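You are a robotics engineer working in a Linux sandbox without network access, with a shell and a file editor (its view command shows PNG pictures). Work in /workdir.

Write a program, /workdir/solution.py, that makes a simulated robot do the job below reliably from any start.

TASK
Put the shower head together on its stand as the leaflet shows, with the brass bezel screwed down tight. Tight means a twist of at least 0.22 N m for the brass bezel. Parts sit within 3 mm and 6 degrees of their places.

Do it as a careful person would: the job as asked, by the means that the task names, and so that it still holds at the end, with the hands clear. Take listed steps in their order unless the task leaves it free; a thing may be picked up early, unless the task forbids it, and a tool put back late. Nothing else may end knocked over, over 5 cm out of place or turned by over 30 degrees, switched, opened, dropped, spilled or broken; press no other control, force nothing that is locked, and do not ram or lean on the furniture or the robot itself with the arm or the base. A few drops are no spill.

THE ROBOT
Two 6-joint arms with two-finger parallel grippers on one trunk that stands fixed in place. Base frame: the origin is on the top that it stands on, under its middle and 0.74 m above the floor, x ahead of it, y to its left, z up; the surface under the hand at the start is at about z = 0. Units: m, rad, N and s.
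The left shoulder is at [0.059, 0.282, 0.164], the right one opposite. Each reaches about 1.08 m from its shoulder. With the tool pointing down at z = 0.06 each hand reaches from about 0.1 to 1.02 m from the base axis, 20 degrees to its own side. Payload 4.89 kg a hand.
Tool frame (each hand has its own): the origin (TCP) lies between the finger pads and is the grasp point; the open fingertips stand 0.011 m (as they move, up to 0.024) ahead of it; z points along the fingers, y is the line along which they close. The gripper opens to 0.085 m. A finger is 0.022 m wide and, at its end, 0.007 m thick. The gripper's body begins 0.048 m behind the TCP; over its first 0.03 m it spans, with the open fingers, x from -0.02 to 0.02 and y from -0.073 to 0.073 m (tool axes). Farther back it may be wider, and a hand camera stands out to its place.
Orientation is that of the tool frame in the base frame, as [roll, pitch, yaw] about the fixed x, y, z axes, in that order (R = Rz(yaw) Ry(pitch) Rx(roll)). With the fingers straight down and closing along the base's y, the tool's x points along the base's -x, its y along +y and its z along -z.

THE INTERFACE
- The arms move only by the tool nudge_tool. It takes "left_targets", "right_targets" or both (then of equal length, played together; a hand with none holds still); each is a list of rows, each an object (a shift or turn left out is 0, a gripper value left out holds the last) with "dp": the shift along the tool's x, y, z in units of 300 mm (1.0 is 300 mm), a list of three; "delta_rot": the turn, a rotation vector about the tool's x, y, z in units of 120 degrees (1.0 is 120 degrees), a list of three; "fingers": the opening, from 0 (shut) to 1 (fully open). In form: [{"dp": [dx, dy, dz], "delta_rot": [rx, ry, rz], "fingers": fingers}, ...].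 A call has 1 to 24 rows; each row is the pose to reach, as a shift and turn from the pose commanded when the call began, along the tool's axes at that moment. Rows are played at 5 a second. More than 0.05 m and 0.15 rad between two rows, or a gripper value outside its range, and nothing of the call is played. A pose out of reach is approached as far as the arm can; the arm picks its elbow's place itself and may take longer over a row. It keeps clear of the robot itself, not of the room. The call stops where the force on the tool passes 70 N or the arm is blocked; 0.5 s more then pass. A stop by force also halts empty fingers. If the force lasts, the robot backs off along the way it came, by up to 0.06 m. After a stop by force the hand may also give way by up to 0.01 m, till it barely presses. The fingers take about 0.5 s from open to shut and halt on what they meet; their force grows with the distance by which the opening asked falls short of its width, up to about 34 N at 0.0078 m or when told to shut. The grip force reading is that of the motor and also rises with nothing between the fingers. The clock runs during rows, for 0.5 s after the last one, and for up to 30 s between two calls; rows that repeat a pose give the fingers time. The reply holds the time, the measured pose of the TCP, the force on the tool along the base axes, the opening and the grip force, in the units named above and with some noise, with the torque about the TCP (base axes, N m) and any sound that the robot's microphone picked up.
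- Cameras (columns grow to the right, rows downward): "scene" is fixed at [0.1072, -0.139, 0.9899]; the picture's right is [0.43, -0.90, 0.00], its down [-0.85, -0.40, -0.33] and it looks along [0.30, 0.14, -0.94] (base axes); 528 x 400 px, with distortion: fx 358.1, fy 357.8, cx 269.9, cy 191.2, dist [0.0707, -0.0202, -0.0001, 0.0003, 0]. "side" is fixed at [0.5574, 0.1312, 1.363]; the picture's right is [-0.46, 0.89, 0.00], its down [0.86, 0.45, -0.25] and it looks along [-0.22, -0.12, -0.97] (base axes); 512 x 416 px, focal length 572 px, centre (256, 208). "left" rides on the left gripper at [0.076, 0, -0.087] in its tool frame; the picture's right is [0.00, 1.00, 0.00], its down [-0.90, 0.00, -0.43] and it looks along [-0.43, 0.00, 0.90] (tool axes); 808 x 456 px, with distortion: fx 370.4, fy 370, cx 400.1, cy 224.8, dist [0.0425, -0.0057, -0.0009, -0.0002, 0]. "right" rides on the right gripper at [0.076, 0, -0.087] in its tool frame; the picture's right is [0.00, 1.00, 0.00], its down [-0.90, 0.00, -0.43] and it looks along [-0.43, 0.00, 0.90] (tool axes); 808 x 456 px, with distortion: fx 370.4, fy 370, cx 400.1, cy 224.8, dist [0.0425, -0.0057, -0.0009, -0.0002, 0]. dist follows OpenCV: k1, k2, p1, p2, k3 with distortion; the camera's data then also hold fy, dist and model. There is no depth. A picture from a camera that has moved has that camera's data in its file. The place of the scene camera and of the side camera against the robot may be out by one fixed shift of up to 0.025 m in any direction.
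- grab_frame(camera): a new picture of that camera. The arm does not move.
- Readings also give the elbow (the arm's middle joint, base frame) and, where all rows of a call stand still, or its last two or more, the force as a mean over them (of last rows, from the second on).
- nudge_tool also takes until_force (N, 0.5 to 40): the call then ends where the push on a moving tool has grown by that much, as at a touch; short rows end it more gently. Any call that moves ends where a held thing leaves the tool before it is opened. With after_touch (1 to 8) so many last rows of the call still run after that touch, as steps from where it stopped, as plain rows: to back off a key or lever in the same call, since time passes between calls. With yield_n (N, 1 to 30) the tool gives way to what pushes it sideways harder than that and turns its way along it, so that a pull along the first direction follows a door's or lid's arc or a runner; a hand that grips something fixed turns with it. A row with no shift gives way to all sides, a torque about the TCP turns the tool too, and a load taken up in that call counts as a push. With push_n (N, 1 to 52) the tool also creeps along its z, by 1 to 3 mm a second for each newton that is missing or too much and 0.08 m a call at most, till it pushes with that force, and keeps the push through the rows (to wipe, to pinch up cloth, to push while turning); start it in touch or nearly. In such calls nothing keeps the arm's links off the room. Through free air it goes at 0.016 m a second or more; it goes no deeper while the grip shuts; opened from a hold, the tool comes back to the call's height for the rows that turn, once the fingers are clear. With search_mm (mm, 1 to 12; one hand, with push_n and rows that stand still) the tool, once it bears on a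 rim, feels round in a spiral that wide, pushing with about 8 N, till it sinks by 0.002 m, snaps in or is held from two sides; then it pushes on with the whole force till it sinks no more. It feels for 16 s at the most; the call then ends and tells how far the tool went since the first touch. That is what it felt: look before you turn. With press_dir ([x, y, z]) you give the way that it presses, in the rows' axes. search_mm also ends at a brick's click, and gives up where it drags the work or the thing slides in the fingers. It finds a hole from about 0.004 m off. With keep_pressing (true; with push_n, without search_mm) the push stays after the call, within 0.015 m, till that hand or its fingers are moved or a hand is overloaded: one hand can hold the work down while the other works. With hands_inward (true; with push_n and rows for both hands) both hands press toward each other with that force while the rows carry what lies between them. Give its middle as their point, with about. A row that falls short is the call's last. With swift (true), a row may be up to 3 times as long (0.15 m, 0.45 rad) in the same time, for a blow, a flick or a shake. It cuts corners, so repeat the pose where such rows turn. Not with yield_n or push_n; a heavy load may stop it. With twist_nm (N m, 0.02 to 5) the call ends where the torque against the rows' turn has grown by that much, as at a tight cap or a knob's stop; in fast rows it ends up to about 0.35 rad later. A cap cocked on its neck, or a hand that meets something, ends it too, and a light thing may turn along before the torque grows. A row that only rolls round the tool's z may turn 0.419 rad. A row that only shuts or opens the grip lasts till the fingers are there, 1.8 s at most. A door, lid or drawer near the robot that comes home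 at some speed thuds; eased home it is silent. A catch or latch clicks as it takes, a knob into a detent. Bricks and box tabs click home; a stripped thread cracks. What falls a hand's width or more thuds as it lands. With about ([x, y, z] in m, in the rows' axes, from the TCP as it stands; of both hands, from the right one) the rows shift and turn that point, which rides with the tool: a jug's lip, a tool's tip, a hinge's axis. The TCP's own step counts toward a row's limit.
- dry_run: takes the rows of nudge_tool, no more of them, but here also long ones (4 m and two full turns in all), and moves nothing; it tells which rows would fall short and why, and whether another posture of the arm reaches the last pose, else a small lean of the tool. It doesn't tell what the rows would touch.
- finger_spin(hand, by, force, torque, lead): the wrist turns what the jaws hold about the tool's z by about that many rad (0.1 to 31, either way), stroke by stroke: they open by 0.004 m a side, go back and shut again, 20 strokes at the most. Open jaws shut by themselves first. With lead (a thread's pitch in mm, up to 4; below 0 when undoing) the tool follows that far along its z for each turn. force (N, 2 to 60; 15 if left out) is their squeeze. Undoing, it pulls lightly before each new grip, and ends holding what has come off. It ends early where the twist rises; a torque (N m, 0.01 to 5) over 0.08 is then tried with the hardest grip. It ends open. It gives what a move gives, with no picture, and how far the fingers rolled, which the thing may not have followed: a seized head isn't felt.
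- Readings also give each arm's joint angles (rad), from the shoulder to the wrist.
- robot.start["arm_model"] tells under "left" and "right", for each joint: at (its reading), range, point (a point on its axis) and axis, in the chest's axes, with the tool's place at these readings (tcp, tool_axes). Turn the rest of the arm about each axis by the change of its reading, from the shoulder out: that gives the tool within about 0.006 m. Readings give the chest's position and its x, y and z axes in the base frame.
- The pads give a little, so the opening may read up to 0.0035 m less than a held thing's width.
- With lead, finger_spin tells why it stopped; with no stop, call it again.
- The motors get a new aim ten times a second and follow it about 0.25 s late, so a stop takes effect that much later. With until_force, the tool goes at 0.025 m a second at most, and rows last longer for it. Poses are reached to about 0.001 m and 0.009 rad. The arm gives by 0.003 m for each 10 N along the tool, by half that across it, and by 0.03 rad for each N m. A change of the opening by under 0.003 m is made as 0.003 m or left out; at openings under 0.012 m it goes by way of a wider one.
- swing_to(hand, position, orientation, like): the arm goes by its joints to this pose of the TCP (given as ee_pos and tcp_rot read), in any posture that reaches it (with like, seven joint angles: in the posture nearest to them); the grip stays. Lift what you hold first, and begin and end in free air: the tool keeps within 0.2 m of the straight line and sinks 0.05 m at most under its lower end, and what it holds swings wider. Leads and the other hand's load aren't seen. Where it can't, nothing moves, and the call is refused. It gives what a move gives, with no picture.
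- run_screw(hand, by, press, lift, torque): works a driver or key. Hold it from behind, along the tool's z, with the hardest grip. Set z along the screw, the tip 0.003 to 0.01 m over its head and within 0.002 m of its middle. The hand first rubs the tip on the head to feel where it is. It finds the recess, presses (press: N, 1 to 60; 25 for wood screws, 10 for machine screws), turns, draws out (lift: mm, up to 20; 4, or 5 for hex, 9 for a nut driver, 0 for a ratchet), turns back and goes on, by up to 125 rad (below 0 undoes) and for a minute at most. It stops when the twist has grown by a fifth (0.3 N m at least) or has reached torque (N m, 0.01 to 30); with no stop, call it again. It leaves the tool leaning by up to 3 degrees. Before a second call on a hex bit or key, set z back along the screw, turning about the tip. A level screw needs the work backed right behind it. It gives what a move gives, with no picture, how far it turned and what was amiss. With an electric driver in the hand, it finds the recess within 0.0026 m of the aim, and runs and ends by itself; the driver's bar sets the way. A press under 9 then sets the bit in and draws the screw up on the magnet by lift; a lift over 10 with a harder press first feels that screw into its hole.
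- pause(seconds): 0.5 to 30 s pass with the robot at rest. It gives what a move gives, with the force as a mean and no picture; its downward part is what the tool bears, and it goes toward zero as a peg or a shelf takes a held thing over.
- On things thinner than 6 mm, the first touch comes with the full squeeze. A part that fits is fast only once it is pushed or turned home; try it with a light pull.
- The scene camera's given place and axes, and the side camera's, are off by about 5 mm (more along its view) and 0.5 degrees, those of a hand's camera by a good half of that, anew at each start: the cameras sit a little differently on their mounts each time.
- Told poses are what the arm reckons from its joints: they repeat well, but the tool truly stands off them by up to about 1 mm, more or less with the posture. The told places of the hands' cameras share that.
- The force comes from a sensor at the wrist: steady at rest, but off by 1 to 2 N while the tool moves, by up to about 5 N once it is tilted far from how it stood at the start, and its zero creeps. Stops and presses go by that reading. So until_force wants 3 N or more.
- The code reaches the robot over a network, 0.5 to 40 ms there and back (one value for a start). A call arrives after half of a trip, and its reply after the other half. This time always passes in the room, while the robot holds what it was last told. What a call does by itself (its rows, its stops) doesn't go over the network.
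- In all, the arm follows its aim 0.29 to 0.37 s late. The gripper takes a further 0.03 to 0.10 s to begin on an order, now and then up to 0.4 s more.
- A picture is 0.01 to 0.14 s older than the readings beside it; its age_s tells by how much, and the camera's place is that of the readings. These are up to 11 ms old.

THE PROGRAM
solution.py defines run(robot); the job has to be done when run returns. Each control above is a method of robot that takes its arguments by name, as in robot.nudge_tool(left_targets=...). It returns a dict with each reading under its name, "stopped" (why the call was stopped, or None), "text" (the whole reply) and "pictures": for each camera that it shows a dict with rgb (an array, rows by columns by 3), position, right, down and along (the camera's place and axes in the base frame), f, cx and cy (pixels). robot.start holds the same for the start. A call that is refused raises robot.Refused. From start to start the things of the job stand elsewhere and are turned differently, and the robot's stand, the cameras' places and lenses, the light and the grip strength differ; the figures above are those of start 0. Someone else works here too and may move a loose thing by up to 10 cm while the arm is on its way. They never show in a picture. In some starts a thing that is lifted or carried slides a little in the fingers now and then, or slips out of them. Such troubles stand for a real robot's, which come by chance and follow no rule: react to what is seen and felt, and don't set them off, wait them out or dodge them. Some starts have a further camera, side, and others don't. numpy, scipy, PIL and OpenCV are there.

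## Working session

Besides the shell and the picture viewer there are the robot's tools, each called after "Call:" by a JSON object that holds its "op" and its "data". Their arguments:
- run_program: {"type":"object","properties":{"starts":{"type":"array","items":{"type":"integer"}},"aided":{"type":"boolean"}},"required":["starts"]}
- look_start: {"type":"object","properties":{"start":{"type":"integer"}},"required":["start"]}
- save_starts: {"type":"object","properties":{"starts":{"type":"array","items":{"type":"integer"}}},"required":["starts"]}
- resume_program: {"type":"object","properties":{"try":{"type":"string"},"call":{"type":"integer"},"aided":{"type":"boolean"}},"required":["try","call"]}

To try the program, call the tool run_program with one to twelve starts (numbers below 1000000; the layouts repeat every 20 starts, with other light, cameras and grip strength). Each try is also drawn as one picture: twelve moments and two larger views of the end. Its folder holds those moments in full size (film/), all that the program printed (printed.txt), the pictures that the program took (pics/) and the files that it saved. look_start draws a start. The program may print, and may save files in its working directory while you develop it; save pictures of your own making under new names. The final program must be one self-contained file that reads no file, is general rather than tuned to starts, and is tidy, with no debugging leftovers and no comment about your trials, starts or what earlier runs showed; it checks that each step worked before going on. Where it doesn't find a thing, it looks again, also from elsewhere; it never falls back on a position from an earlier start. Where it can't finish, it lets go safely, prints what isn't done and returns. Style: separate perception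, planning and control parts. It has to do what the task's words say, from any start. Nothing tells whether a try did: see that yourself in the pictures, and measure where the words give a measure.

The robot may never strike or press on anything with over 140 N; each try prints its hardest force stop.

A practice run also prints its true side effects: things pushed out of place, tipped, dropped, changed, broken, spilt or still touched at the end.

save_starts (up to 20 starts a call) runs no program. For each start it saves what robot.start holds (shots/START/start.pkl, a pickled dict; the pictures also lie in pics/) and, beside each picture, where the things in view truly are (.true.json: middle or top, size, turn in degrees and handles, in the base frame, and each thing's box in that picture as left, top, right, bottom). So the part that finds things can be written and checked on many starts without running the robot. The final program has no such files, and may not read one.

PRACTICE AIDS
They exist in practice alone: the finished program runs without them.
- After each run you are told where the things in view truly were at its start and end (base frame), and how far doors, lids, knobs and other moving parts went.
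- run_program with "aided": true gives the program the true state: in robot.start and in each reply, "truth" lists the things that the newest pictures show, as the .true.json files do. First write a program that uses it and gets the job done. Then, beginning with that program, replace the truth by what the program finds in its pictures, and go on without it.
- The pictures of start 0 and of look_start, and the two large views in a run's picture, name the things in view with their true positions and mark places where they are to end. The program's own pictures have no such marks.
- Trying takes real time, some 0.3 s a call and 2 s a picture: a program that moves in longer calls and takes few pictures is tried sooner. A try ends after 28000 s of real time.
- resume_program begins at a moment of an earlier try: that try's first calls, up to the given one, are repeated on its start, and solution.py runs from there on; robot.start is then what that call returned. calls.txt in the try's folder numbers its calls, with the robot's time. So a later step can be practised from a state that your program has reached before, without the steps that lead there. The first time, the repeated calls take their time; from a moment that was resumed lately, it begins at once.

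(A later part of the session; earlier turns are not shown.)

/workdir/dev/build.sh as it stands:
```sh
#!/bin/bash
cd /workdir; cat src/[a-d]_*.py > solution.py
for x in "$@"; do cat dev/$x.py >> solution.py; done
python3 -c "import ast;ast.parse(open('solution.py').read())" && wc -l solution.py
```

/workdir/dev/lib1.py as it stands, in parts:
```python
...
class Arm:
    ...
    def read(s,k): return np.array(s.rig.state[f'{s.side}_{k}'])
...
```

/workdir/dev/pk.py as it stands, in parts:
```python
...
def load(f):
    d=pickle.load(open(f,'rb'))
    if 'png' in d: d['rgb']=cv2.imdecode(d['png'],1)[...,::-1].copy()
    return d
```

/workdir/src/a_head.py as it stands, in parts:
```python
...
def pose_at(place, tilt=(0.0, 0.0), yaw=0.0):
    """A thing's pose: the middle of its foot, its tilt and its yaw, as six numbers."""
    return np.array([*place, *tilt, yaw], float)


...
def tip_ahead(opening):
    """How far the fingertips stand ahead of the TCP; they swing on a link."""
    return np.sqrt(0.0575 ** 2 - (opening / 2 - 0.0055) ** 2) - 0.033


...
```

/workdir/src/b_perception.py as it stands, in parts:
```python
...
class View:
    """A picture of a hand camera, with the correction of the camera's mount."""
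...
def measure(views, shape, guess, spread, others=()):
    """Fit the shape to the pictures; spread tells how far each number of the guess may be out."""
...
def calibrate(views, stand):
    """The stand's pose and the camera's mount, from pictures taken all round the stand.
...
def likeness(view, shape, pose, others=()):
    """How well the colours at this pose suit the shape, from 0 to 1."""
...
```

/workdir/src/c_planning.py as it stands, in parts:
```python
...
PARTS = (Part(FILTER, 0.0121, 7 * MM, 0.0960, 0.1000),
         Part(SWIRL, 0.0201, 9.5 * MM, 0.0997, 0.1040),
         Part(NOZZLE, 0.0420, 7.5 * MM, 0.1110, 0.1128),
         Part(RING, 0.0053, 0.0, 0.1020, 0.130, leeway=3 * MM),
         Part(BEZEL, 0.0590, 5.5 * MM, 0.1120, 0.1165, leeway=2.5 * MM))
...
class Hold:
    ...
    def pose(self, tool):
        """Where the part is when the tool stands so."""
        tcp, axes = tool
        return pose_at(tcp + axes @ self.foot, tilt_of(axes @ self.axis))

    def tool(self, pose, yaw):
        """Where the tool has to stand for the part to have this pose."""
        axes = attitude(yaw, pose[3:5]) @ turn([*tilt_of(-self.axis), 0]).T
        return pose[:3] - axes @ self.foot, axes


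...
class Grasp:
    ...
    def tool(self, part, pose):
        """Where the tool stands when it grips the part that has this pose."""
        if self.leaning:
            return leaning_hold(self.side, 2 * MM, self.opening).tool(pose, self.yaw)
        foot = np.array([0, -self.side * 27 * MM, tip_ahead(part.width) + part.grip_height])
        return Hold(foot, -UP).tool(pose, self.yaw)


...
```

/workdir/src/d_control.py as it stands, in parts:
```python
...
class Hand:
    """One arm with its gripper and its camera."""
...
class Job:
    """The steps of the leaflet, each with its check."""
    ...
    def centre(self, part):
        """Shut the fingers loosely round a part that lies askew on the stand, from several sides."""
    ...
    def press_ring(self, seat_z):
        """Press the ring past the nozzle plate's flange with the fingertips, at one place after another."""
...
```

```bash
cd /workdir; python3 - <<'E'
import cv2, numpy as np
ims=[]
for n in ['173','185','187','233','235','272']:
    im=cv2.imread(f'runs/083_start299/pics/{n}_right.png')
    c=im[110:400,260:550]
    c=cv2.resize(c,None,fx=1.7,fy=1.7,interpolation=cv2.INTER_CUBIC)
    cv2.putText(c,n,(5,25),0,0.9,(0,255,255),2)
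    ims.append(c)
cv2.imwrite('/tmp/m299.png',np.vstack([np.hstack(ims[:3]),np.hstack(ims[3:])]))
E
sed -n 120,160p runs/083_start299/calls.txt | awk '{printf "%s %s %s | ", $1,$2,substr($4,1,5)}'
```

```text
120 180.3 grab_ | 121 181.5 nudge | 122 183.0 nudge | 123 187.9 nudge | 124 189.2 nudge | 125 190.9 nudge | 126 193.6 nudge | 127 193.6 grab_ | 128 193.6 grab_ | 129 194.7 dry_r | 130 194.7 dry_r | 131 194.7 dry_r | 132 194.7 dry_r | 133 194.7 dry_r | 134 197.0 nudge | 135 198.3 nudge | 136 198.3 grab_ | 137 200.1 nudge | 138 201.5 nudge | 139 206.1 nudge | 140 207.4 nudge | 141 208.5 nudge | 142 209.6 nudge | 143 210.9 nudge | 144 212.6 nudge | 145 214.7 nudge | 146 214.7 grab_ | 147 216.3 nudge | 148 217.2 nudge | 149 220.6 nudge | 150 221.4 nudge | 151 222.5 nudge | 152 224.0 nudge | 153 225.1 nudge | 154 226.6 nudge | 155 230.5 nudge | 156 230.5 grab_ | 157 234.2 nudge | 158 234.2 grab_ | 159 235.9 nudge | 160 236.8 nudge | 
```

View /tmp/m299.png

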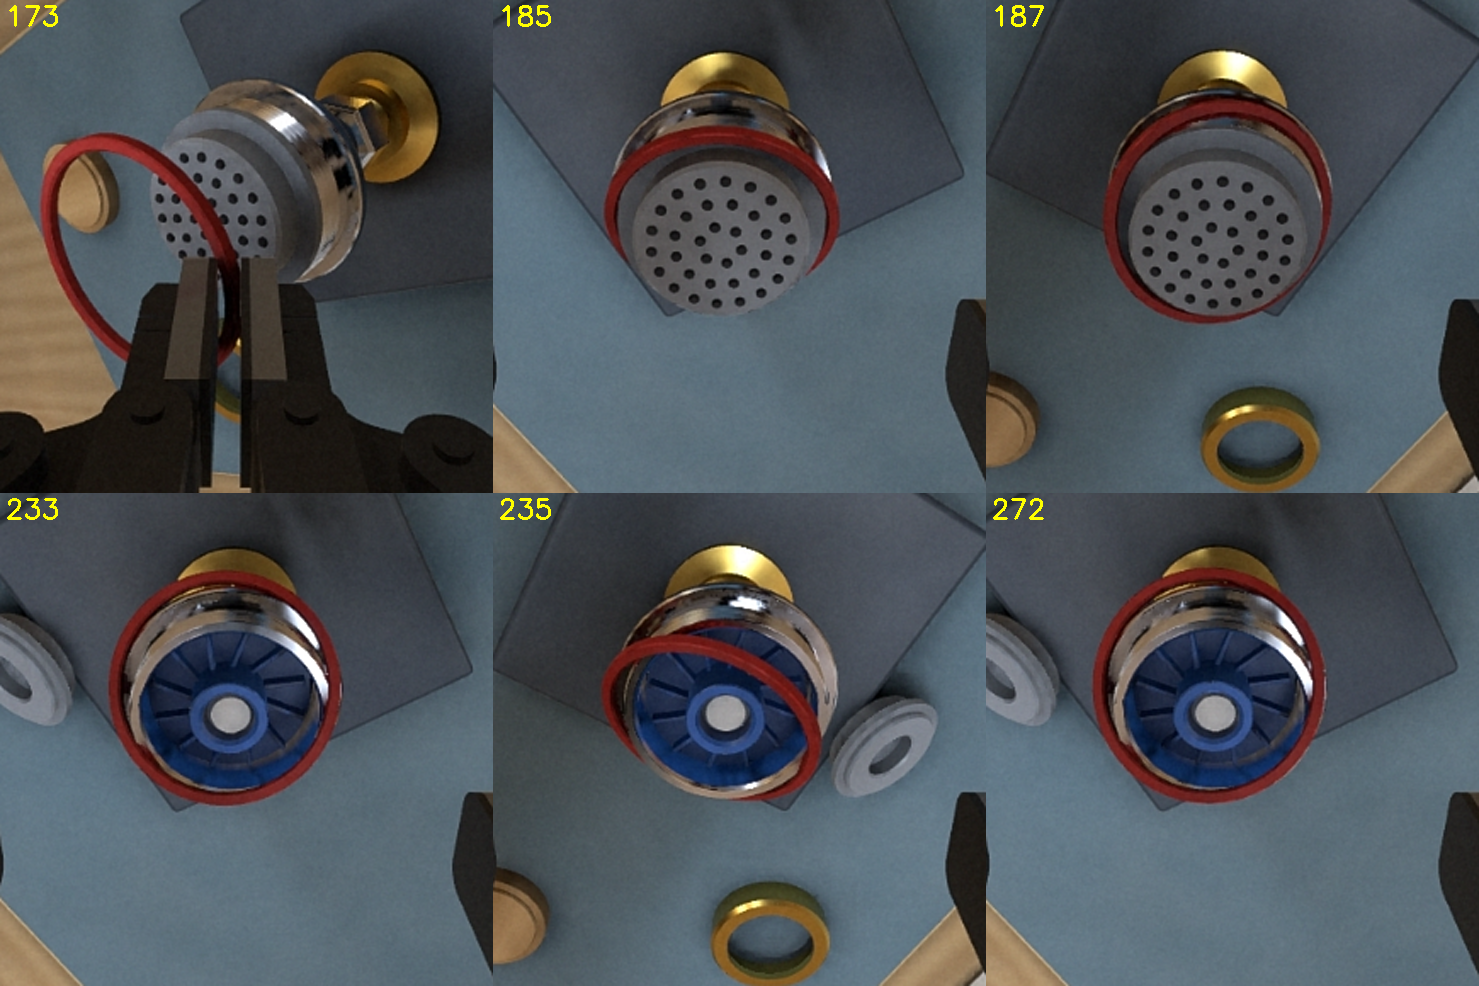

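```bash
cd /workdir; for f in drop x15 x16 x17; do echo "## $f"; cat dev/$f.py | head -60; done; cat runs/083_start299/pics/185_right.json; cat dev/pk.py dev/mont.py
```

```text
## drop

_DROPPED = set(); _carry = Job.carry
def _dropping(self, part, hold, yaw):
    if part.shape.name in _DROPPED: return _carry(self, part, hold, yaw)
    _DROPPED.add(part.shape.name); H = self.hand
    rng = np.random.default_rng(int(abs(H.stand[0] * 1e7)) % 100000 + len(_DROPPED))
    up = at_travel_height(H.tool); legs = [between(H.tool, up, 0.03), between(up, hold.tool(pose_at((*H.stand[:2], 0.15)), yaw), 0.03)]
    leg = int(rng.random() < 0.75)
    if leg: H.move(up, step=0.03)
    path = between(H.tool, legs[leg][-1], 0.03)[:24]; k = rng.integers(len(path)); rows = H.rows_to(path[:k + 3])
    for row in rows[k:]: row['fingers'] = (part.width + 0.006) / FULLY_OPEN
    H.play(rows); H.play([{}] * 3)
    print('EVT DROP', part.shape.name, 'leg', leg, k, len(path), _truth(H, part.shape.name))
    raise Setback('dropped')
Job.carry = _dropping
def _fit(self, part, _orig=Job.fit):
    try:
        _orig(self, part)
    except Setback as s:
        print('EVT GAVE UP', s); self.let_go()
Job.fit = _fit; Job.STEPS_PER_PART = 8
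## x15

class Blown(Exception): pass
def run(robot):
    import time, traceback, sys
    np.set_printoptions(precision=2, suppress=True, linewidth=220)
    job = Job(robot); t0 = time.time(); log = []; state = {}
    def T(k): return None if job.hand is None else next((t for t in job.hand.readings.get('truth') or [] if t['name'][:4] == k), None)
    play = Hand.play
    def checked(self, rows, **options):
        stopped = play(self, rows, **options); ring, bez = T('seal'), T('bras')
        if 'tag' in state and ring and bez:
            log.append('%s h%.1f b%s w%.1f T%.2f F%s dt%.1f n%d %s %s' % (state['tag'], np.degrees(self.yaw), bez['yaw'], self.opening * 1e3, self.twist, self.read('wrist_force'), self.readings['clock'] - state.get('clock', 0), len(rows), options, (stopped or '')[:60])); state['clock'] = self.readings['clock']
            if abs(ring['centre'][2] - 0.104) > 0.0015 or np.linalg.norm(np.subtract(ring['centre'], bez['centre'])[:2]) > 0.0035 or 'stops so far' in self.readings['text']:
                print('EVT EVENT', state['tag'], ring['centre'], ring['tilt'], bez['centre'], [l for l in self.readings['text'].split('\n') if 'stops so far' in l]); print('\n'.join(log[-6:])); raise Blown
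        return stopped
    Hand.play = checked; screw = Job.screw_down
    def screwing(self, z):
        state['tag'] = 'first'; state['b0'] = T('bras')['yaw']; screw(self, z); raise StopIteration
    Job.screw_down = screwing
    try:
        try:
            job.begin(); del job.left_to_do[:2]
            while job.left_to_do: job.fit(job.left_to_do[0]); job.left_to_do.pop(0)
        except StopIteration: pass
        H = job.hand; tight = T('bras')['yaw']
        print('\n'.join(log[-7:-2])); print('EVT begin b0', state['b0'], 'tight', tight, 'real %.0f' % (time.time() - t0), flush=True)
        def regrip(yaw, tip, squeeze):
            pose = over(H.stand, tip + tip_ahead(0.059), yaw); H.move(pose); H.move(pose); H.grip(0.059 - squeeze)
        def behind(): return (T('bras')['yaw'] - tight + 60) % 360 - 60
        for i in range(LOOPS):
            state['tag'] = 'undo'; regrip(np.radians(-20 + 7 * i), 0.111, 0.008); H.roll(-0.6 - 0.05 * i, step=0.2); H.grip(0.069)
            state['tag'] = 'again'; regrip(np.radians(40 + 5 * i), 0.1115, 0.004); n = len(log); job.tighten(3)
            print('CYC', i, 'end %+.0f' % behind(), ' '.join(l.split()[3] + l.split()[4] for l in log[n:-2]), flush=True)
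    except Blown: pass
    except Exception: traceback.print_exc(file=sys.stdout)
    print('\n' * 3000)
LOOPS = 4
## x16

Job.STEPS_PER_PART = 1
_begin = Job.begin
def _b(self):
    _begin(self)
    for h in self.hands.values(): print('EVT cal', h.side, h.stand * 1e3, h.mount * 1e3)
Job.begin = _b
## x17

class Blown(Exception): pass
def run(robot):
    import time, traceback, sys, collections
    np.set_printoptions(precision=2, suppress=True, linewidth=220)
    job = Job(robot); t0 = time.time(); log = []; state = {}; expo = collections.Counter()
    def T(k): return None if job.hand is None else next((t for t in job.hand.readings.get('truth') or [] if t['name'][:4] == k), None)
    play = Hand.play
    def checked(self, rows, **options):
        stopped = play(self, rows, **options); ring, bez = T('seal'), T('bras')
        if 'tag' in state and ring and bez:
            log.append('%s h%.1f b%s w%.1f T%s F%s z%.1f dt%.1f n%d %s %s' % (state['tag'], np.degrees(self.yaw), bez['yaw'], self.opening * 1e3, self.read('wrist_torque'), self.read('wrist_force'), self.tool[0][2] * 1e3, self.readings['clock'] - state.get('clock', 0), len(rows), options, (stopped or '')[:60])); state['clock'] = self.readings['clock']
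            jump = np.linalg.norm(np.subtract(bez['centre'], state.get('bez', bez['centre']))[:2]); state['bez'] = bez['centre']
            if jump > 0.0025 or abs(ring['centre'][2] - 0.104) > 0.0015 or np.linalg.norm(np.subtract(ring['centre'], bez['centre'])[:2]) > 0.0035 or 'stops so far' in self.readings['text']:
                print('EVT EVENT', state['tag'], ring['centre'], ring['tilt'], bez['centre'], [l for l in self.readings['text'].split('\n') if 'stops so far' in l]); print('\n'.join(log[-6:])); raise Blown
        return stopped
    Hand.play = checked
    def stop(self, most): raise StopIteration
    Job.tighten = stop
    try:
        try:
            job.begin(); del job.left_to_do[:2]
            while job.left_to_do: job.fit(job.left_to_do[0]); job.left_to_do.pop(0)
        except StopIteration: pass
        H = job.hand; rng = np.random.default_rng(int(abs(H.stand[0] * 1e8)) % 100000); state['tag'] = 'setup'
        H.grip(0.069); print('EVT begin', [(T(k)['centre'], T(k)['yaw']) for k in ('seal', 'bras', 'nozz') if T(k)], 'real %.0f' % (time.time() - t0), flush=True)
        order = []
        for i in range(90):
            if time.time() - t0 > LIMIT: break
            order = order or list(rng.permutation(list(MODES))); name = str(order.pop()); tilt, tip, squeeze, options = MODES[name]; state['tag'] = name + '-grip'
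            centre = np.array(T('bras')['centre']); drift = centre - state.setdefault('c0', centre)
            tcp, axes = over(H.stand[:3] + drift * (np.linalg.norm(drift) > 0.0015), tip + tip_ahead(0.059), rng.uniform(0.5, 1.6))
            pivot = tcp + axes[:, 2] * (tip_ahead(0.059) - (0.119 - tip) / 2); turned = axes @ turn([np.radians(tilt), 0, 0])
            pose = pivot - turned[:, 2] * np.linalg.norm(pivot - tcp), turned
            H.move(pose); H.settle(pose); H.grip(0.059 - squeeze); state['tag'] = name + '-turn'; tw = []
            for _ in range(14 if i == 0 else 4):
                H.roll(np.radians(7), **options); tw.append(round(H.twist, 2))
                if H.twist > 0.3: break
            state['tag'] = name + '-linger'; ts = []
            for _ in range(5):
                H.play([{}] * 3, **options); ts.append(np.r_[H.read('wrist_force'), H.read('wrist_torque')])
            w = H.opening; state['tag'] = name + '-open'; H.grip(0.069); expo[name] += 1
            print('CYC', i, name, 'b', T('bras')['yaw'], 'w %.1f' % (w * 1e3), tw, 'mean', np.mean(ts, 0), 'sd', np.std(ts, 0)[3:], 'real %.0f' % (time.time() - t0), flush=True)
    except Blown: pass
    except Exception: traceback.print_exc(file=sys.stdout)
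    print('EVT blocks', dict(expo)); print('\n' * 3000)
MODES = {'plain': (0, 0.1115, 0.008, {}), 'tilt': (3.5, 0.1115, 0.008, {}), 'push': (0, 0.1115, 0.008, {'push_n': 11})}
LIMIT = 2700
{"position": [0.2458, -0.1023, 0.2575], "right": [-0.8653, 0.5014, 0.0016], "down": [0.4525, 0.7796, 0.4331], "along": [0.216, 0.3754, -0.9014], "f": 370.4, "cx": 400.1, "cy": 224.8, "fy": 370.0, "dist": [0.0425, -0.0057, -0.0009, -0.0002, 0], "model": "radial", "age_s": 0.035}import pickle,cv2,numpy as np,glob
def load(f):
    d=pickle.load(open(f,'rb'))
    if 'png' in d: d['rgb']=cv2.imdecode(d['png'],1)[...,::-1].copy()
    return d
import sys,cv2,numpy as np
def mont(files,out,cols=2,crop=None,scale=1,rot=False,label=True):
    ims=[]
    for f in files:
        im=cv2.imread(f) if isinstance(f,str) else f
        if crop: im=im[crop[1]:crop[3],crop[0]:crop[2]]
        if rot: im=im[::-1,::-1]
        im=cv2.resize(im,None,fx=scale,fy=scale,interpolation=cv2.INTER_CUBIC if scale>=1 else cv2.INTER_AREA)
        if label and isinstance(f,str): cv2.putText(im,'/'.join(f.split('/')[-2:])[:-4],(4,14),0,0.45,(0,255,255),1)
        ims.append(im)
    h=max(i.shape[0] for i in ims); w=max(i.shape[1] for i in ims)
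    ims=[cv2.copyMakeBorder(i,0,h-i.shape[0],0,w-i.shape[1],0) for i in ims]
    while len(ims)%cols: ims.append(np.zeros_like(ims[0]))
    cv2.imwrite(out,np.vstack([np.hstack(ims[i:i+cols]) for i in range(0,len(ims),cols)]))
if __name__=='__main__':
    import argparse
    a=argparse.ArgumentParser(); a.add_argument('files',nargs='+'); a.add_argument('-o',default='/tmp/m.png'); a.add_argument('-c',type=int,default=2); a.add_argument('-s',type=float,default=1); a.add_argument('--crop',type=int,nargs=4); a.add_argument('-r',action='store_true')
    a=a.parse_args(); mont(a.files,a.o,a.c,a.crop,a.s,a.r)
```

```bash
cd /workdir; grep -l "press_ring" runs/*/printed.txt | wc -l; for f in $(grep -l "press_ring" runs/*/printed.txt); do echo "$f $(grep -c 'centre' $f) :: $(grep 'EVT stand sealing' $f | cut -c24-110 | tr '\n' '|')"; done | tail -40
```

```text
18
runs/046_start184/printed.txt 9 :: None [([0.315, -0.21, 0.019], [0.01, 0.028], 14, -90.0)]|110.9 [([0.336, 0.014, 0.112], [0.098, 0.127], 18, -84.0)]|100.9 [([0.335, 0.015, 0.104], [0.102, 0.106], 0, -82.0)]|
runs/047_start201/printed.txt 9 :: 111.3 []|101.8 []|
runs/047_start205/printed.txt 9 :: 111.1 []|102.3 []|
runs/047_start206/printed.txt 9 :: 110.6 []|102.2 []|
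runs/047_start211/printed.txt 18 :: 112.1 []|110.0 []|102.2 []|
runs/050_start213/printed.txt 9 :: 109.7 []|102.0 []|
runs/050_start214/printed.txt 9 :: None []|111.6 []|102.4 []|
runs/050_start216/printed.txt 9 :: 110.6 []|101.6 []|
runs/050_start218/printed.txt 9 :: 111.6 []|100.8 []|
runs/050_start230/printed.txt 9 :: 111.4 []|102.2 []|
runs/060_start241/printed.txt 9 :: 110.9 []|102.6 []|
runs/060_start244/printed.txt 9 :: 112.2 []|102.7 []|
runs/060_start245/printed.txt 9 :: 110.6 []|101.3 []|
runs/060_start247/printed.txt 9 :: 110.8 []|100.9 []|
runs/080_start272/printed.txt 9 :: 111.3 []|101.9 []|
runs/080_start274/printed.txt 9 :: 111.5 []|101.8 []|
runs/081_start279/printed.txt 9 :: None []|111.1 []|101.2 []|
runs/081_start284/printed.txt 9 :: None []|111.0 []|102.0 []|
```

```bash
cd /workdir; cat > dev/lib2.py <<'E'
import sys, json, cv2, numpy as np
sys.path.insert(0,'/workdir')
src=''.join(open(f'/workdir/src/{f}.py').read() for f in ('a_head','b_perception','c_planning','d_control'))
import types
S=types.ModuleType('S'); sys.modules['S']=S; exec(compile(src,'solution','exec'),S.__dict__)
np.set_printoptions(precision=4,suppress=True,linewidth=200)
CAM=np.array([[0,1,0],[-0.9,0,-0.43],[-0.43,0,0.9]]).T; CAM/=np.linalg.norm(CAM,axis=0)
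def pic_view(path, mount=np.zeros(6), opening=0.085):
    d=json.load(open(path+'.json')); d['rgb']=cv2.imread(path+'.png')[...,::-1].copy()
    A=np.array([d[k] for k in ('right','down','along')]).T; R=A@CAM.T; tcp=np.array(d['position'])-R@S.CAMERA_PLACE
    return S.View(d,tcp,R,opening,mount)
E
cat > dev/t25.py <<'E'
from lib2 import *
p='/workdir/runs/083_start299/pics/'
views=[pic_view(p+n+'_right') for n in ('019','023','025')]
stand,mount=S.calibrate(views,S.pose_at((0.285,-0.035,0.01)))
print(repr(stand.tolist()),repr(mount.tolist()))
for a,b in (('185','187'),('233','235'),('272','274'),('305','307'),('405','407'),('425','427')):
    vs=[pic_view(p+n+'_right',mount) for n in (a,b)]
    print(a,b)
    for shape,seat in ((S.RING,0.102),(S.BEZEL,0.112)):
        others=[(S.STAND,stand)]+[(S.NOZZLE,S.pose_at((*stand[:2],S.RIM_TOP-0.003)))]*(shape is S.RING)
        for z,spread in ((seat,S.SEATED_SPREAD),(S.RIM_TOP+0.004,S.LOOSE_SPREAD),(S.HEAD_TOP,S.FALLEN_SPREAD)):
            seen=S.measure(vs,shape,S.pose_at((*stand[:2],z)),spread,others)
            print('  ',shape.name,z,'q %.2f'%seen.quality,[round(S.likeness(v,shape,seen.pose,others),2) for v in vs],((seen.pose[:2]-stand[:2])*1e3).round(1),round(seen.pose[2]*1e3,1),np.degrees(seen.pose[3:5]).round(0))
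    noz=S.pose_at((*stand[:2],0.111)); seen=S.measure(vs,S.NOZZLE,noz,S.SEATED_SPREAD)
    print('   nozzle q %.2f'%seen.quality,[round(S.likeness(v,S.NOZZLE,noz),2) for v in vs],(seen.pose[:3]*1e3).round(1),np.degrees(seen.pose[3:5]).round(0))
E
cd dev; python3 t25.py
```

```text
[0.2847048991930118, -0.035570460038666825, 0.009993118823178949, 0.0, 0.0, -0.008756276750685325] [0.0023861471170609147, 0.000516700943621941, 0.0030281050442222423, -0.001025708477895401, -0.0022724656775306613, -0.0005280145650359014]
185 187
   sealing ring 0.102 q 0.97 [1.0, 1.0] [0.2 0.1] 110.8 [-14.   9.]
   sealing ring 0.11800000000000001 q 0.97 [1.0, 1.0] [0.2 0.1] 110.8 [-14.   9.]
   sealing ring 0.127 q 0.97 [1.0, 1.0] [0.2 0.1] 110.8 [-14.   9.]
   brass bezel 0.112 q 0.52 [0.0, 0.0] [0.9 0.7] 107.0 [-1. -0.]
   brass bezel 0.11800000000000001 q 0.62 [0.0, 0.0] [-1.2 -1. ] 103.1 [-8.  8.]
   brass bezel 0.127 q 0.49 [0.0, 0.0] [-0.3 -0.2] 109.4 [-2.  3.]
   nozzle q 0.76 [1.0, 1.0] [284.7 -36.  110.8] [ 0. -0.]
233 235
   sealing ring 0.102 q 0.77 [1.0, 1.0] [-1.5 -4.7] 100.0 [5. 3.]
   sealing ring 0.11800000000000001 q 0.98 [1.0, 1.0] [-1.1 -6.1] 108.6 [25. -6.]
   sealing ring 0.127 q 0.98 [1.0, 1.0] [-1.1 -6.3] 108.8 [26. -6.]
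   brass bezel 0.112 q 0.71 [1.0, 0.54] [ 1.5 -1.2] 97.2 [10. -8.]
   brass bezel 0.11800000000000001 q 0.67 [1.0, 1.0] [ 0.6 -3.4] 100.3 [ 2. -9.]
   brass bezel 0.127 q 0.61 [1.0, 1.0] [-1.2  1.6] 105.4 [28. -8.]
   nozzle q 0.70 [0.0, 0.0] [284.7 -35.8 107.1] [12. -6.]
272 274
   sealing ring 0.102 q 0.74 [1.0, 1.0] [-1.4 -5. ] 99.9 [4. 2.]
   sealing ring 0.11800000000000001 q 0.98 [1.0, 1.0] [-1.1 -6.4] 108.5 [26. -6.]
   sealing ring 0.127 q 0.98 [1.0, 1.0] [-1.1 -6.6] 108.7 [27. -6.]
   brass bezel 0.112 q 0.69 [1.0, 0.27] [ 1.5 -1.5] 97.0 [ 9. -7.]
   brass bezel 0.11800000000000001 q 0.64 [1.0, 1.0] [ 0.4 -4.4] 101.0 [ 0. -8.]
   brass bezel 0.127 q 0.52 [1.0, 1.0] [-2.2  2.3] 107.9 [29. -5.]
   nozzle q 0.68 [0.0, 0.0] [284.3 -36.  107.6] [13. -6.]
305 307
   sealing ring 0.102 q 0.80 [1.0, 1.0] [-1.3 -4.2] 98.5 [9. 5.]
   sealing ring 0.11800000000000001 q 0.98 [1.0, 1.0] [-1.1 -6.7] 108.9 [29. -6.]
   sealing ring 0.127 q 0.98 [1.0, 1.0] [-1.1 -6.6] 108.9 [28. -6.]
   brass bezel 0.112 q 0.72 [1.0, 0.06] [ 1.7 -1.1] 96.8 [12. -8.]
   brass bezel 0.11800000000000001 q 0.63 [1.0, 1.0] [ 0.8 -4.4] 101.0 [ 1. -9.]
   brass bezel 0.127 q 0.52 [1.0, 1.0] [-1.7  3. ] 105.5 [26. -6.]
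   nozzle q 0.62 [0.0, 0.0] [284.6 -35.9 108. ] [10. -4.]
405 407
   sealing ring 0.102 q 0.59 [1.0, 0.55] [-1.4 -5.8] 100.6 [-0. -4.]
   sealing ring 0.11800000000000001 q 0.56 [1.0, 0.0] [-1.7 -6.9] 109.8 [  8. -16.]
   sealing ring 0.127 q 0.56 [1.0, 0.6] [-2.9 -7.9] 117.2 [18. -2.]
   brass bezel 0.112 q 0.91 [1.0, 1.0] [0.3 0.6] 116.6 [ 0. -0.]
   brass bezel 0.11800000000000001 q 0.91 [1.0, 1.0] [0.3 0.6] 116.6 [ 0. -0.]
   brass bezel 0.127 q 0.91 [1.0, 1.0] [0.3 0.6] 116.6 [ 0. -0.]
   nozzle q 0.59 [0.0, 0.0] [283.  -39.4 121.3] [-5. -1.]
425 427
   sealing ring 0.102 q 0.61 [1.0, 0.0] [-0.3 -4.6] 93.2 [-1.  1.]
   sealing ring 0.11800000000000001 q 0.53 [1.0, 0.0] [-2.4 -7.4] 113.5 [ 17. -17.]
   sealing ring 0.127 q 0.56 [1.0, 0.55] [-2.8 -8. ] 117.4 [18. -2.]
   brass bezel 0.112 q 0.91 [1.0, 1.0] [0.3 0.4] 116.6 [ 0. -0.]
   brass bezel 0.11800000000000001 q 0.91 [1.0, 1.0] [0.3 0.4] 116.6 [ 0. -0.]
   brass bezel 0.127 q 0.91 [1.0, 1.0] [0.3 0.4] 116.6 [ 0. -0.]
   nozzle q 0.55 [0.0, 0.0] [284.5 -36.5 116.9] [-2.  0.]
```

```bash
cd /workdir; cat > dev/x18.py <<'E'

def run(robot):
    import traceback, sys
    np.set_printoptions(precision=2, suppress=True, linewidth=220)
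    job = Job(robot); H = job.hand = job.hands['right']
    H.stand = np.array([0.2847048991930118, -0.035570460038666825, 0.009993118823178949, 0.0, 0.0, -0.008756276750685325])
    H.mount = np.array([0.0023861471170609147, 0.000516700943621941, 0.0030281050442222423, -0.001025708477895401, -0.0022724656775306613, -0.0005280145650359014])
    def T(k): return next(((t['centre'], t['tilt']) for t in H.readings.get('truth') or [] if t['name'][:4] == k), None)
    play = Hand.play
    def checked(self, rows, **options):
        stopped = play(self, rows, **options)
        print('%.1f %s yaw%.0f z%.1f w%.1f F%s ring %s noz %s %s' % (self.readings['clock'], sys._getframe(1).f_code.co_name, np.degrees(self.yaw), (self.tool[0][2] - tip_ahead(self.opening)) * 1e3, self.opening * 1e3, self.read('wrist_force'), T('seal'), T('nozz'), (stopped or '')[:40]))
        return stopped
    Hand.play = checked
    try:
        job.centre(PARTS[3]); print('PRESS'); job.press_ring(PARTS[3].seat_z)
    except Exception: traceback.print_exc(file=sys.stdout)
E
dev/build.sh x18
```

```text
1260 solution.py
```

Call:
{"op": "resume_program", "data": {"try": "083_start299", "call": 158, "aided": true}}

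```text
start 299: the program ran to its end; ended at 307 s after 46 calls; force stops 0; side effects: none; picture: runs/084_start299/film.png
truly, at the start (base frame, m): filter screen middle [0.281, 0.192, 0.019], turned -38.0 degrees; swirl insert middle [0.315, 0.103, 0.018], turned -142.0 degrees; nozzle plate middle [0.407, -0.034, 0.018], turned -105.0 degrees; sealing ring middle [0.265, -0.24, 0.021], turned -90.0 degrees; brass bezel middle [0.392, -0.179, 0.018], turned -164.0 degrees; shower head leaflet middle [0.609, -0.125, 0.133], turned -89.0 degrees; shower head shell middle [0.285, -0.035, 0.062], turned -90.0 degrees; shower head board middle [0.32, -0.035, 0.011], turned -90.0 degrees
truly, at the end (base frame, m): filter screen middle [0.285, -0.035, 0.105], turned -39.0 degrees; swirl insert middle [0.286, -0.036, 0.108], turned -142.0 degrees; nozzle plate middle [0.285, -0.036, 0.119], turned -150.0 degrees; sealing ring middle [0.285, -0.034, 0.104], turned -133.0 degrees; brass bezel middle [0.392, -0.179, 0.018], turned -164.0 degrees; shower head shell middle [0.285, -0.035, 0.062], turned -90.0 degrees; shower head board middle [0.32, -0.035, 0.011], turned -90.0 degrees; shower head leaflet middle [0.609, -0.125, 0.133], turned -89.0 degrees
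 F[-0.8 -0.1 -1.4] ring ([0.285, -0.037, 0.139], 18) noz ([0.286, -0.037, 0.15], 3) 
274.3 grip yaw45 z140.2 w54.3 F[-0.8 -0.4 -1.1] ring ([0.285, -0.037, 0.139], 19) noz ([0.286, -0.037, 0.15], 3) 
275.2 feel yaw45 z129.8 w54.3 F[-1.1  1.  -0.4] ring ([0.286, -0.036, 0.128], 20) noz ([0.287, -0.037, 0.139], 2) 
276.1 feel yaw45 z130.2 w54.9 F[-1.4  1.  -0.4] ring ([0.286, -0.036, 0.128], 21) noz ([0.287, -0.037, 0.139], 2) 
276.9 feel yaw45 z130.0 w54.9 F[-0.5  0.3 -0.9] ring ([0.284, -0.036, 0.127], 22) noz ([0.286, -0.036, 0.139], 3) 
277.8 feel yaw45 z129.9 w54.9 F[-1.2  0.2 -0.2] ring ([0.284, -0.036, 0.126], 23) noz ([0.286, -0.036, 0.139], 2) 
278.7 feel yaw45 z130.7 w54.9 F[-0.9  0.2 -1.2] ring ([0.285, -0.036, 0.127], 24) noz ([0.287, -0.037, 0.14], 2) 
279.6 feel yaw45 z129.9 w54.9 F[-0.7  0.1 -1.4] ring ([0.284, -0.036, 0.126], 23) noz ([0.286, -0.037, 0.139], 2) 
284.7 feel yaw45 z105.9 w54.3 F[-1.7  1.   0. ] ring ([0.286, -0.036, 0.11], 12) noz ([0.286, -0.036, 0.119], 2) 
285.8 feel yaw45 z159.8 w54.0 F[-1.   0.2 -1.7] ring ([0.286, -0.036, 0.112], 18) noz ([0.285, -0.035, 0.119], 0) 
287.7 feel yaw0 z140.1 w54.0 F[-0.1  0.5 -0.1] ring ([0.286, -0.036, 0.112], 18) noz ([0.285, -0.035, 0.119], 0) 
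288.6 grip yaw0 z140.0 w54.0 F[ 0.2  0.4 -0.3] ring ([0.286, -0.036, 0.112], 18) noz ([0.285, -0.035, 0.119], 0) 
289.5 feel yaw0 z129.9 w54.0 F[-0.2 -0.3  0.2] ring ([0.286, -0.036, 0.112], 18) noz ([0.285, -0.035, 0.119], 0) 
294.6 feel yaw-0 z105.3 w54.3 F[-0.8 -0.1 -0.2] ring ([0.286, -0.037, 0.112], 18) noz ([0.285, -0.036, 0.119], 0) 
295.7 feel yaw-0 z160.1 w54.0 F[-0.9 -0.4 -0.5] ring ([0.285, -0.036, 0.112], 16) noz ([0.285, -0.036, 0.119], 0) 
297.6 feel yaw-45 z139.7 w54.0 F[-1.  -0.4 -0.8] ring ([0.285, -0.036, 0.112], 16) noz ([0.285, -0.036, 0.119], 0) 
298.5 grip yaw-45 z139.7 w54.0 F[-0.9 -0.7 -0.6] ring ([0.285, -0.036, 0.112], 16) noz ([0.285, -0.036, 0.119], 0) 
299.4 feel yaw-45 z129.9 w54.0 F[-0.8  0.3  0.2] ring ([0.285, -0.036, 0.112], 16) noz ([0.285, -0.036, 0.119], 0) 
300.2 feel yaw-45 z129.8 w54.0 F[-1.3 -0.3 -0.4] ring ([0.285, -0.036, 0.112], 16) noz ([0.285, -0.036, 0.119], 0) 
301.1 feel yaw-45 z130.7 w54.0 F[-0.5  0.1 -0.4] ring ([0.285, -0.036, 0.112], 16) noz ([0.285, -0.036, 0.119], 0) 
302.0 feel yaw-45 z129.8 w54.0 F[-0.4 -0.3 -0.3] ring ([0.285, -0.036, 0.112], 16) noz ([0.285, -0.036, 0.119], 0) 
307.1 feel yaw-45 z105.6 w54.0 F[-0.8  0.5 -0.1] ring ([0.285, -0.034, 0.104], 0) noz ([0.285, -0.036, 0.119], 0)
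```

```bash
cd /workdir; cut -c1-170 runs/084_start299/printed.txt | head -27
```

```text
235.3 feel yaw-45 z169.6 w85.2 F[-0.5 -0.2 -0.6] ring ([0.285, -0.034, 0.112], 18) noz ([0.285, -0.035, 0.119], 0) 
236.2 feel yaw-45 z139.4 w85.2 F[-0.6 -0.3 -0.7] ring ([0.285, -0.034, 0.112], 18) noz ([0.285, -0.035, 0.119], 0) 
238.3 feel yaw-45 z113.8 w85.2 F[-1.   1.  -0.6] ring ([0.285, -0.034, 0.112], 18) noz ([0.285, -0.035, 0.119], 0) 
239.4 grip yaw-45 z105.8 w60.5 F[-0.6  0.7 -0.9] ring ([0.285, -0.034, 0.112], 18) noz ([0.285, -0.035, 0.119], 0) 
240.5 grip yaw-45 z113.8 w85.2 F[-0.1  0.9 -0.4] ring ([0.285, -0.034, 0.112], 18) noz ([0.285, -0.035, 0.119], 0) 
241.6 feel yaw-45 z169.0 w85.2 F[-0.7  0.6 -0.8] ring ([0.285, -0.034, 0.112], 18) noz ([0.285, -0.035, 0.119], 0) 
244.7 feel yaw45 z168.9 w85.2 F[-0.5 -0.5 -1. ] ring ([0.285, -0.034, 0.112], 18) noz ([0.285, -0.035, 0.119], 0) 
245.6 feel yaw45 z138.9 w85.2 F[-0.4 -0.3 -0.5] ring ([0.285, -0.034, 0.112], 18) noz ([0.285, -0.035, 0.119], 0) 
247.7 feel yaw45 z114.2 w85.2 F[-0.9  0.3 -0.5] ring ([0.285, -0.034, 0.112], 18) noz ([0.285, -0.035, 0.119], 0) 
248.8 grip yaw45 z106.1 w60.5 F[-0.7  0.6 -0.4] ring ([0.285, -0.034, 0.112], 18) noz ([0.285, -0.035, 0.119], 0) 
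249.9 grip yaw45 z114.1 w85.2 F[-0.8  0.1 -0.4] ring ([0.285, -0.034, 0.112], 18) noz ([0.285, -0.035, 0.119], 0) 
251.0 feel yaw45 z169.6 w85.2 F[ 0.   0.1 -0.9] ring ([0.285, -0.034, 0.112], 18) noz ([0.285, -0.035, 0.119], 0) 
252.9 feel yaw-0 z169.1 w85.2 F[ 0.   0.  -0.5] ring ([0.285, -0.034, 0.112], 18) noz ([0.285, -0.035, 0.119], 0) 
253.8 feel yaw-0 z138.4 w85.2 F[-0.2  0.  -0.9] ring ([0.285, -0.034, 0.112], 18) noz ([0.285, -0.035, 0.119], 0) 
255.8 feel yaw-0 z114.1 w85.2 F[-0.3  1.2 -1. ] ring ([0.285, -0.034, 0.112], 18) noz ([0.285, -0.035, 0.119], 0) 
256.9 grip yaw-0 z105.9 w60.1 F[-0.6  1.3 -0.6] ring ([0.285, -0.034, 0.112], 18) noz ([0.285, -0.035, 0.119], 0) 
258.0 grip yaw-0 z114.0 w85.2 F[-0.8  1.2 -0.9] ring ([0.285, -0.034, 0.112], 18) noz ([0.285, -0.035, 0.119], 0) 
PRESS
259.1 feel yaw-0 z169.7 w85.2 F[-0.3 -0.1 -0.8] ring ([0.285, -0.034, 0.112], 18) noz ([0.285, -0.035, 0.119], 0) 
262.2 feel yaw90 z148.7 w85.2 F[-0.4  0.8 -0.4] ring ([0.285, -0.034, 0.112], 18) noz ([0.285, -0.035, 0.119], 0) 
263.5 grip yaw90 z139.3 w54.0 F[-1.   0.8 -0.9] ring ([0.285, -0.034, 0.112], 18) noz ([0.285, -0.035, 0.119], 0) 
264.4 feel yaw90 z130.1 w54.0 F[-0.4 -0.1 -1. ] ring ([0.285, -0.034, 0.112], 18) noz ([0.285, -0.035, 0.119], 0) 
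265.3 feel yaw90 z130.2 w54.0 F[-0.4 -0.1  0. ] ring ([0.285, -0.034, 0.112], 18) noz ([0.285, -0.035, 0.119], 0) 
270.4 feel yaw90 z106.7 w55.3 F[-4.3  0.9  1.3] ring ([0.286, -0.035, 0.109], 11) noz ([0.286, -0.035, 0.119], 0) 
271.5 feel yaw90 z159.4 w54.3 F[-1.1  0.8 -1.2] ring ([0.286, -0.035, 0.159], 16) noz ([0.287, -0.034, 0.169], 2) 
273.4 feel yaw45 z140.2 w54.3 F[-0.8 -0.1 -1.4] ring ([0.285, -0.037, 0.139], 18) noz ([0.286, -0.037, 0.15], 3) 
274.3 grip yaw45 z140.2 w54.3 F[-0.8 -0.4 -1.1] ring ([0.285, -0.037, 0.139], 19) noz ([0.286, -0.037, 0.15], 3) 
```

```bash
cd /workdir; for r in runs/08[01]*; do echo "== $r"; grep -E "lower<set_down|EVT lowered sealing|EVT stand sealing|^sealing ring" $r/printed.txt | awk '/EVT lowered nozz/{next} {print}' | grep -B1 -E "EVT lowered sealing|EVT stand sealing|^sealing" | grep -v '^--' | grep -E "EVT|^sealing|until_force': 3" | cut -c1-210; done | head -90; dev/build.sh shim
```

```text
== runs/080_start253
EVT lowered sealing ring 120.2
EVT stand sealing ring 102.2 []
== runs/080_start264
EVT lowered sealing ring 122.0
EVT stand sealing ring 101.9 []
== runs/080_start265
EVT lowered sealing ring 122.3
EVT stand sealing ring 100.6 []
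== runs/080_start266
EVT lowered sealing ring 120.4
EVT stand sealing ring 100.1 []
== runs/080_start267
EVT lowered sealing ring 122.7
EVT stand sealing ring 101.9 []
== runs/080_start268
sealing ring: the right hand did not get through: stopped in row 5 (right hand): the held thing left the tool; the commanded pose is now the measured one
EVT stand sealing ring None []
EVT lowered sealing ring 124.8
EVT stand sealing ring 101.2 []
== runs/080_start269
EVT lowered sealing ring 122.5
EVT stand sealing ring 101.8 []
== runs/080_start270
EVT lowered sealing ring 122.4
EVT stand sealing ring 101.8 []
== runs/080_start271
EVT lowered sealing ring 122.9
EVT stand sealing ring 101.1 []
== runs/080_start272
EVT lowered sealing ring 121.3
EVT stand sealing ring 111.3 []
EVT stand sealing ring 101.9 []
== runs/080_start273
sealing ring: the right hand did not get through: stopped in row 5 (right hand): the held thing left the tool; the commanded pose is now the measured one
EVT stand sealing ring None []
EVT lowered sealing ring 126.6
EVT stand sealing ring 101.9 []
== runs/080_start274
EVT lowered sealing ring 121.5
EVT stand sealing ring 111.5 []
EVT stand sealing ring 101.8 []
== runs/081_start275
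EVT lowered sealing ring 122.0
EVT stand sealing ring 102.6 []
== runs/081_start276
EVT lowered sealing ring 122.0
EVT stand sealing ring 101.6 []
== runs/081_start277
EVT lowered sealing ring 121.8
EVT stand sealing ring 101.7 []
== runs/081_start278
EVT lowered sealing ring 120.8
EVT stand sealing ring 102.4 []
== runs/081_start279
sealing ring: the fingers do not hold it
EVT stand sealing ring None []
EVT lowered sealing ring 127.2
EVT stand sealing ring 111.1 []
EVT stand sealing ring 101.2 []
== runs/081_start280
EVT lowered sealing ring 122.9
EVT stand sealing ring 101.9 []
== runs/081_start281
EVT lowered sealing ring 122.7
EVT stand sealing ring 100.6 []
== runs/081_start282
sealing ring: the right hand did not get through: stopped in row 5 (right hand): the held thing left the tool; the commanded pose is now the measured one
EVT stand sealing ring None []
EVT lowered sealing ring 127.0
EVT stand sealing ring 101.8 []
== runs/081_start283
EVT lowered sealing ring 122.7
EVT stand sealing ring 101.6 []
== runs/081_start284
sealing ring: the right hand did not get through: stopped in row 5 (right hand): the held thing left the tool; the commanded pose is now the measured one
EVT stand sealing ring None []
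EVT lowered sealing ring 126.4
EVT stand sealing ring 111.0 []
EVT stand sealing ring 102.0 []
== runs/081_start285
EVT lowered sealing ring 120.7
EVT stand sealing ring 102.5 []
== runs/081_start286
EVT lowered sealing ring 121.5
EVT stand sealing ring 101.9 []
1307 solution.py
```

Call:
{"op": "run_program", "data": {"starts": [299], "aided": true}}

```text
start 299: the program ran to its end; ended at 398 s after 264 calls; force stops 0; side effects: none; picture: runs/085_start299/film.png
truly, at the start (base frame, m): filter screen middle [0.281, 0.192, 0.019], turned -38.0 degrees; swirl insert middle [0.315, 0.103, 0.018], turned -142.0 degrees; nozzle plate middle [0.407, -0.034, 0.018], turned -105.0 degrees; sealing ring middle [0.265, -0.24, 0.021], turned -90.0 degrees; brass bezel middle [0.392, -0.179, 0.018], turned -164.0 degrees; shower head leaflet middle [0.609, -0.125, 0.133], turned -89.0 degrees; shower head shell middle [0.285, -0.035, 0.062], turned -90.0 degrees; shower head board middle [0.32, -0.035, 0.011], turned -90.0 degrees
truly, at the end (base frame, m): filter screen middle [0.285, -0.036, 0.105], turned -44.0 degrees; swirl insert middle [0.285, -0.035, 0.108], turned -136.0 degrees; nozzle plate middle [0.285, -0.035, 0.118], turned -103.0 degrees; sealing ring middle [0.286, -0.035, 0.104], turned -90.0 degrees; brass bezel middle [0.285, -0.035, 0.113], turned -170.0 degrees
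```

```bash
cd /workdir; awk '/EVT take sealing/,/The sealing ring is in/' runs/085_start299/printed.txt | cut -c1-260 | head -70
```

```text
EVT take sealing ring right [ 264.8 -240.3   18.8] [0. 0.] yaw 30 -1 True [([0.265, -0.24, 0.021], [0.019, 0.023], 0)]
    235.2 r grip<take<fetch n=1  p=[ 285.  -272.6   86.8] yaw=30 F=[ 0.4  0.1 -0.4] Tz=0.12 w=8.1 
  measure straddle_ring holder of the ring q=0.96 [ 0.2647 -0.2405  0.0099] tilt [0. 0.] vs guess [-0.1 -0.2 -0.1] truth []
    236.7 r feel<move<straddle_ring n=3  p=[ 286.8 -278.8   46.3] yaw=30 F=[0.  0.3 0.2] Tz=0.10 w=8.1 
    241.2 r feel<shift<straddle_ring n=24 {'until_force': 3} p=[ 284.2 -273.9   37.6] yaw=30 F=[ 0.6  0.  -0.2] Tz=0.10 w=8.5 ["stopped in row 20 (right hand): the force on the tool changed by as much as was asked; the commanded pose now lies on the row's line
    242.3 r feel<move<straddle_ring n=2  p=[ 284.9 -275.3   38.6] yaw=30 F=[ 0.5 -0.1 -0.3] Tz=0.10 w=8.5 
    243.4 r feel<move<straddle_ring n=2  p=[ 285.2 -275.3   37.6] yaw=30 F=[-0.3  0.3  2.4] Tz=0.05 w=8.8 
    244.5 r grip<take<fetch n=1  p=[ 285.5 -275.7   37.9] yaw=30 F=[ 0.6 -0.6  5.1] Tz=0.14 w=5.6 
    245.8 r feel<move<fetch n=3  p=[ 284.9 -274.9   44.9] yaw=30 F=[ 0.9 -0.6 -0.9] Tz=0.13 w=5.6 
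    247.5 r feel<move<carry n=5  p=[ 284.9 -274.8  179.8] yaw=30 F=[ 0.6 -0.2 -0.5] Tz=0.12 w=5.6 
    249.7 r feel<move<carry n=7  p=[304.5 -69.1 168.2] yaw=30 F=[ 0.3 -1.3 -0.1] Tz=0.06 w=5.6 
  look v035_carry right t=250 real=261
  measure carry sealing ring q=0.93 [ 0.285  -0.0355  0.149 ] tilt [0.1 0.5] vs guess [-0.1 -0.  -0.2] truth [([0.285, -0.035, 0.151], [0.149, 0.153], 0)]
  measure carry stand q=0.67 [ 0.2846 -0.0357  0.0097] tilt [0. 0.] vs guess [-0.2 -0.2  0. ] truth []
    251.4 r feel<move<lower n=2  p=[304.6 -69.1 153.2] yaw=30 F=[ 0.7  0.  -0.3] Tz=0.13 w=5.6 
    252.3 r feel<move<settle n=1  p=[304.6 -69.1 153.1] yaw=30 F=[ 0.9 -0.2 -0.2] Tz=0.14 w=5.6 
    253.2 r feel<move<settle n=1  p=[303.7 -68.6 151.8] yaw=30 F=[ 1.4  0.2 -0.3] Tz=0.20 w=5.6 
    256.3 r feel<shift<lower n=24 {'until_force': 3} p=[304.1 -68.8 141.9] yaw=30 F=[0.2 0.8 0.9] Tz=0.13 w=5.6 ["stopped in row 13 (right hand): the force on the tool changed by as much as was asked; the commanded pose now lies on the row's line, as far along
EVT lowered sealing ring 122.6
    257.2 r feel<shift<release n=1  p=[303.5 -69.6 142.8] yaw=30 F=[0.  1.  0.3] Tz=0.12 w=5.6 
    258.3 r grip<release<set_down n=1  p=[303.5 -69.6 142.8] yaw=30 F=[0.1 1.2 0.7] Tz=0.13 w=12.0 
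    259.8 r feel<shift<release n=4  p=[303.5 -69.2 177.7] yaw=30 F=[-0.2 -0.5 -0.4] Tz=0.02 w=12.0 
    260.9 r grip<let_go<inspect n=1  p=[303.5 -69.2 177.7] yaw=30 F=[ 0.  -0.3  0. ] Tz=0.03 w=20.0 
    262.4 r grip<let_go<inspect n=1  p=[303.5 -69.2 177.7] yaw=30 F=[ 0.1  0.2 -0.1] Tz=0.06 w=84.8 
    264.9 r feel<move<travel n=9  p=[284.5 -35.4 171.2] yaw=60 F=[ 0.   0.7 -1.3] Tz=0.04 w=84.8 
  look v036_views_round right t=265 real=280
    268.8 r feel<move<travel n=16  p=[284.6 -35.4 170.7] yaw=-60 F=[-0.1  0.6 -0.2] Tz=0.03 w=84.8 
  look v037_views_round right t=269 real=283
  measure check_stand foot of the stand q=0.75 [ 0.2848 -0.0357  0.0097] tilt [0. 0.] vs guess [-0.  -0.2  0. ] truth []
  measure find_on_stand sealing ring q=0.92 [ 0.2851 -0.0356  0.1014] tilt [ 0.7 -1.3] vs guess [ 0.3 -0.1 -0.6] truth [([0.285, -0.035, 0.104], [0.102, 0.106], 0)]
EVT stand sealing ring 101.4 [([0.285, -0.035, 0.104], [0.102, 0.106], 0, -91.0)]
The sealing ring is in its place.
```

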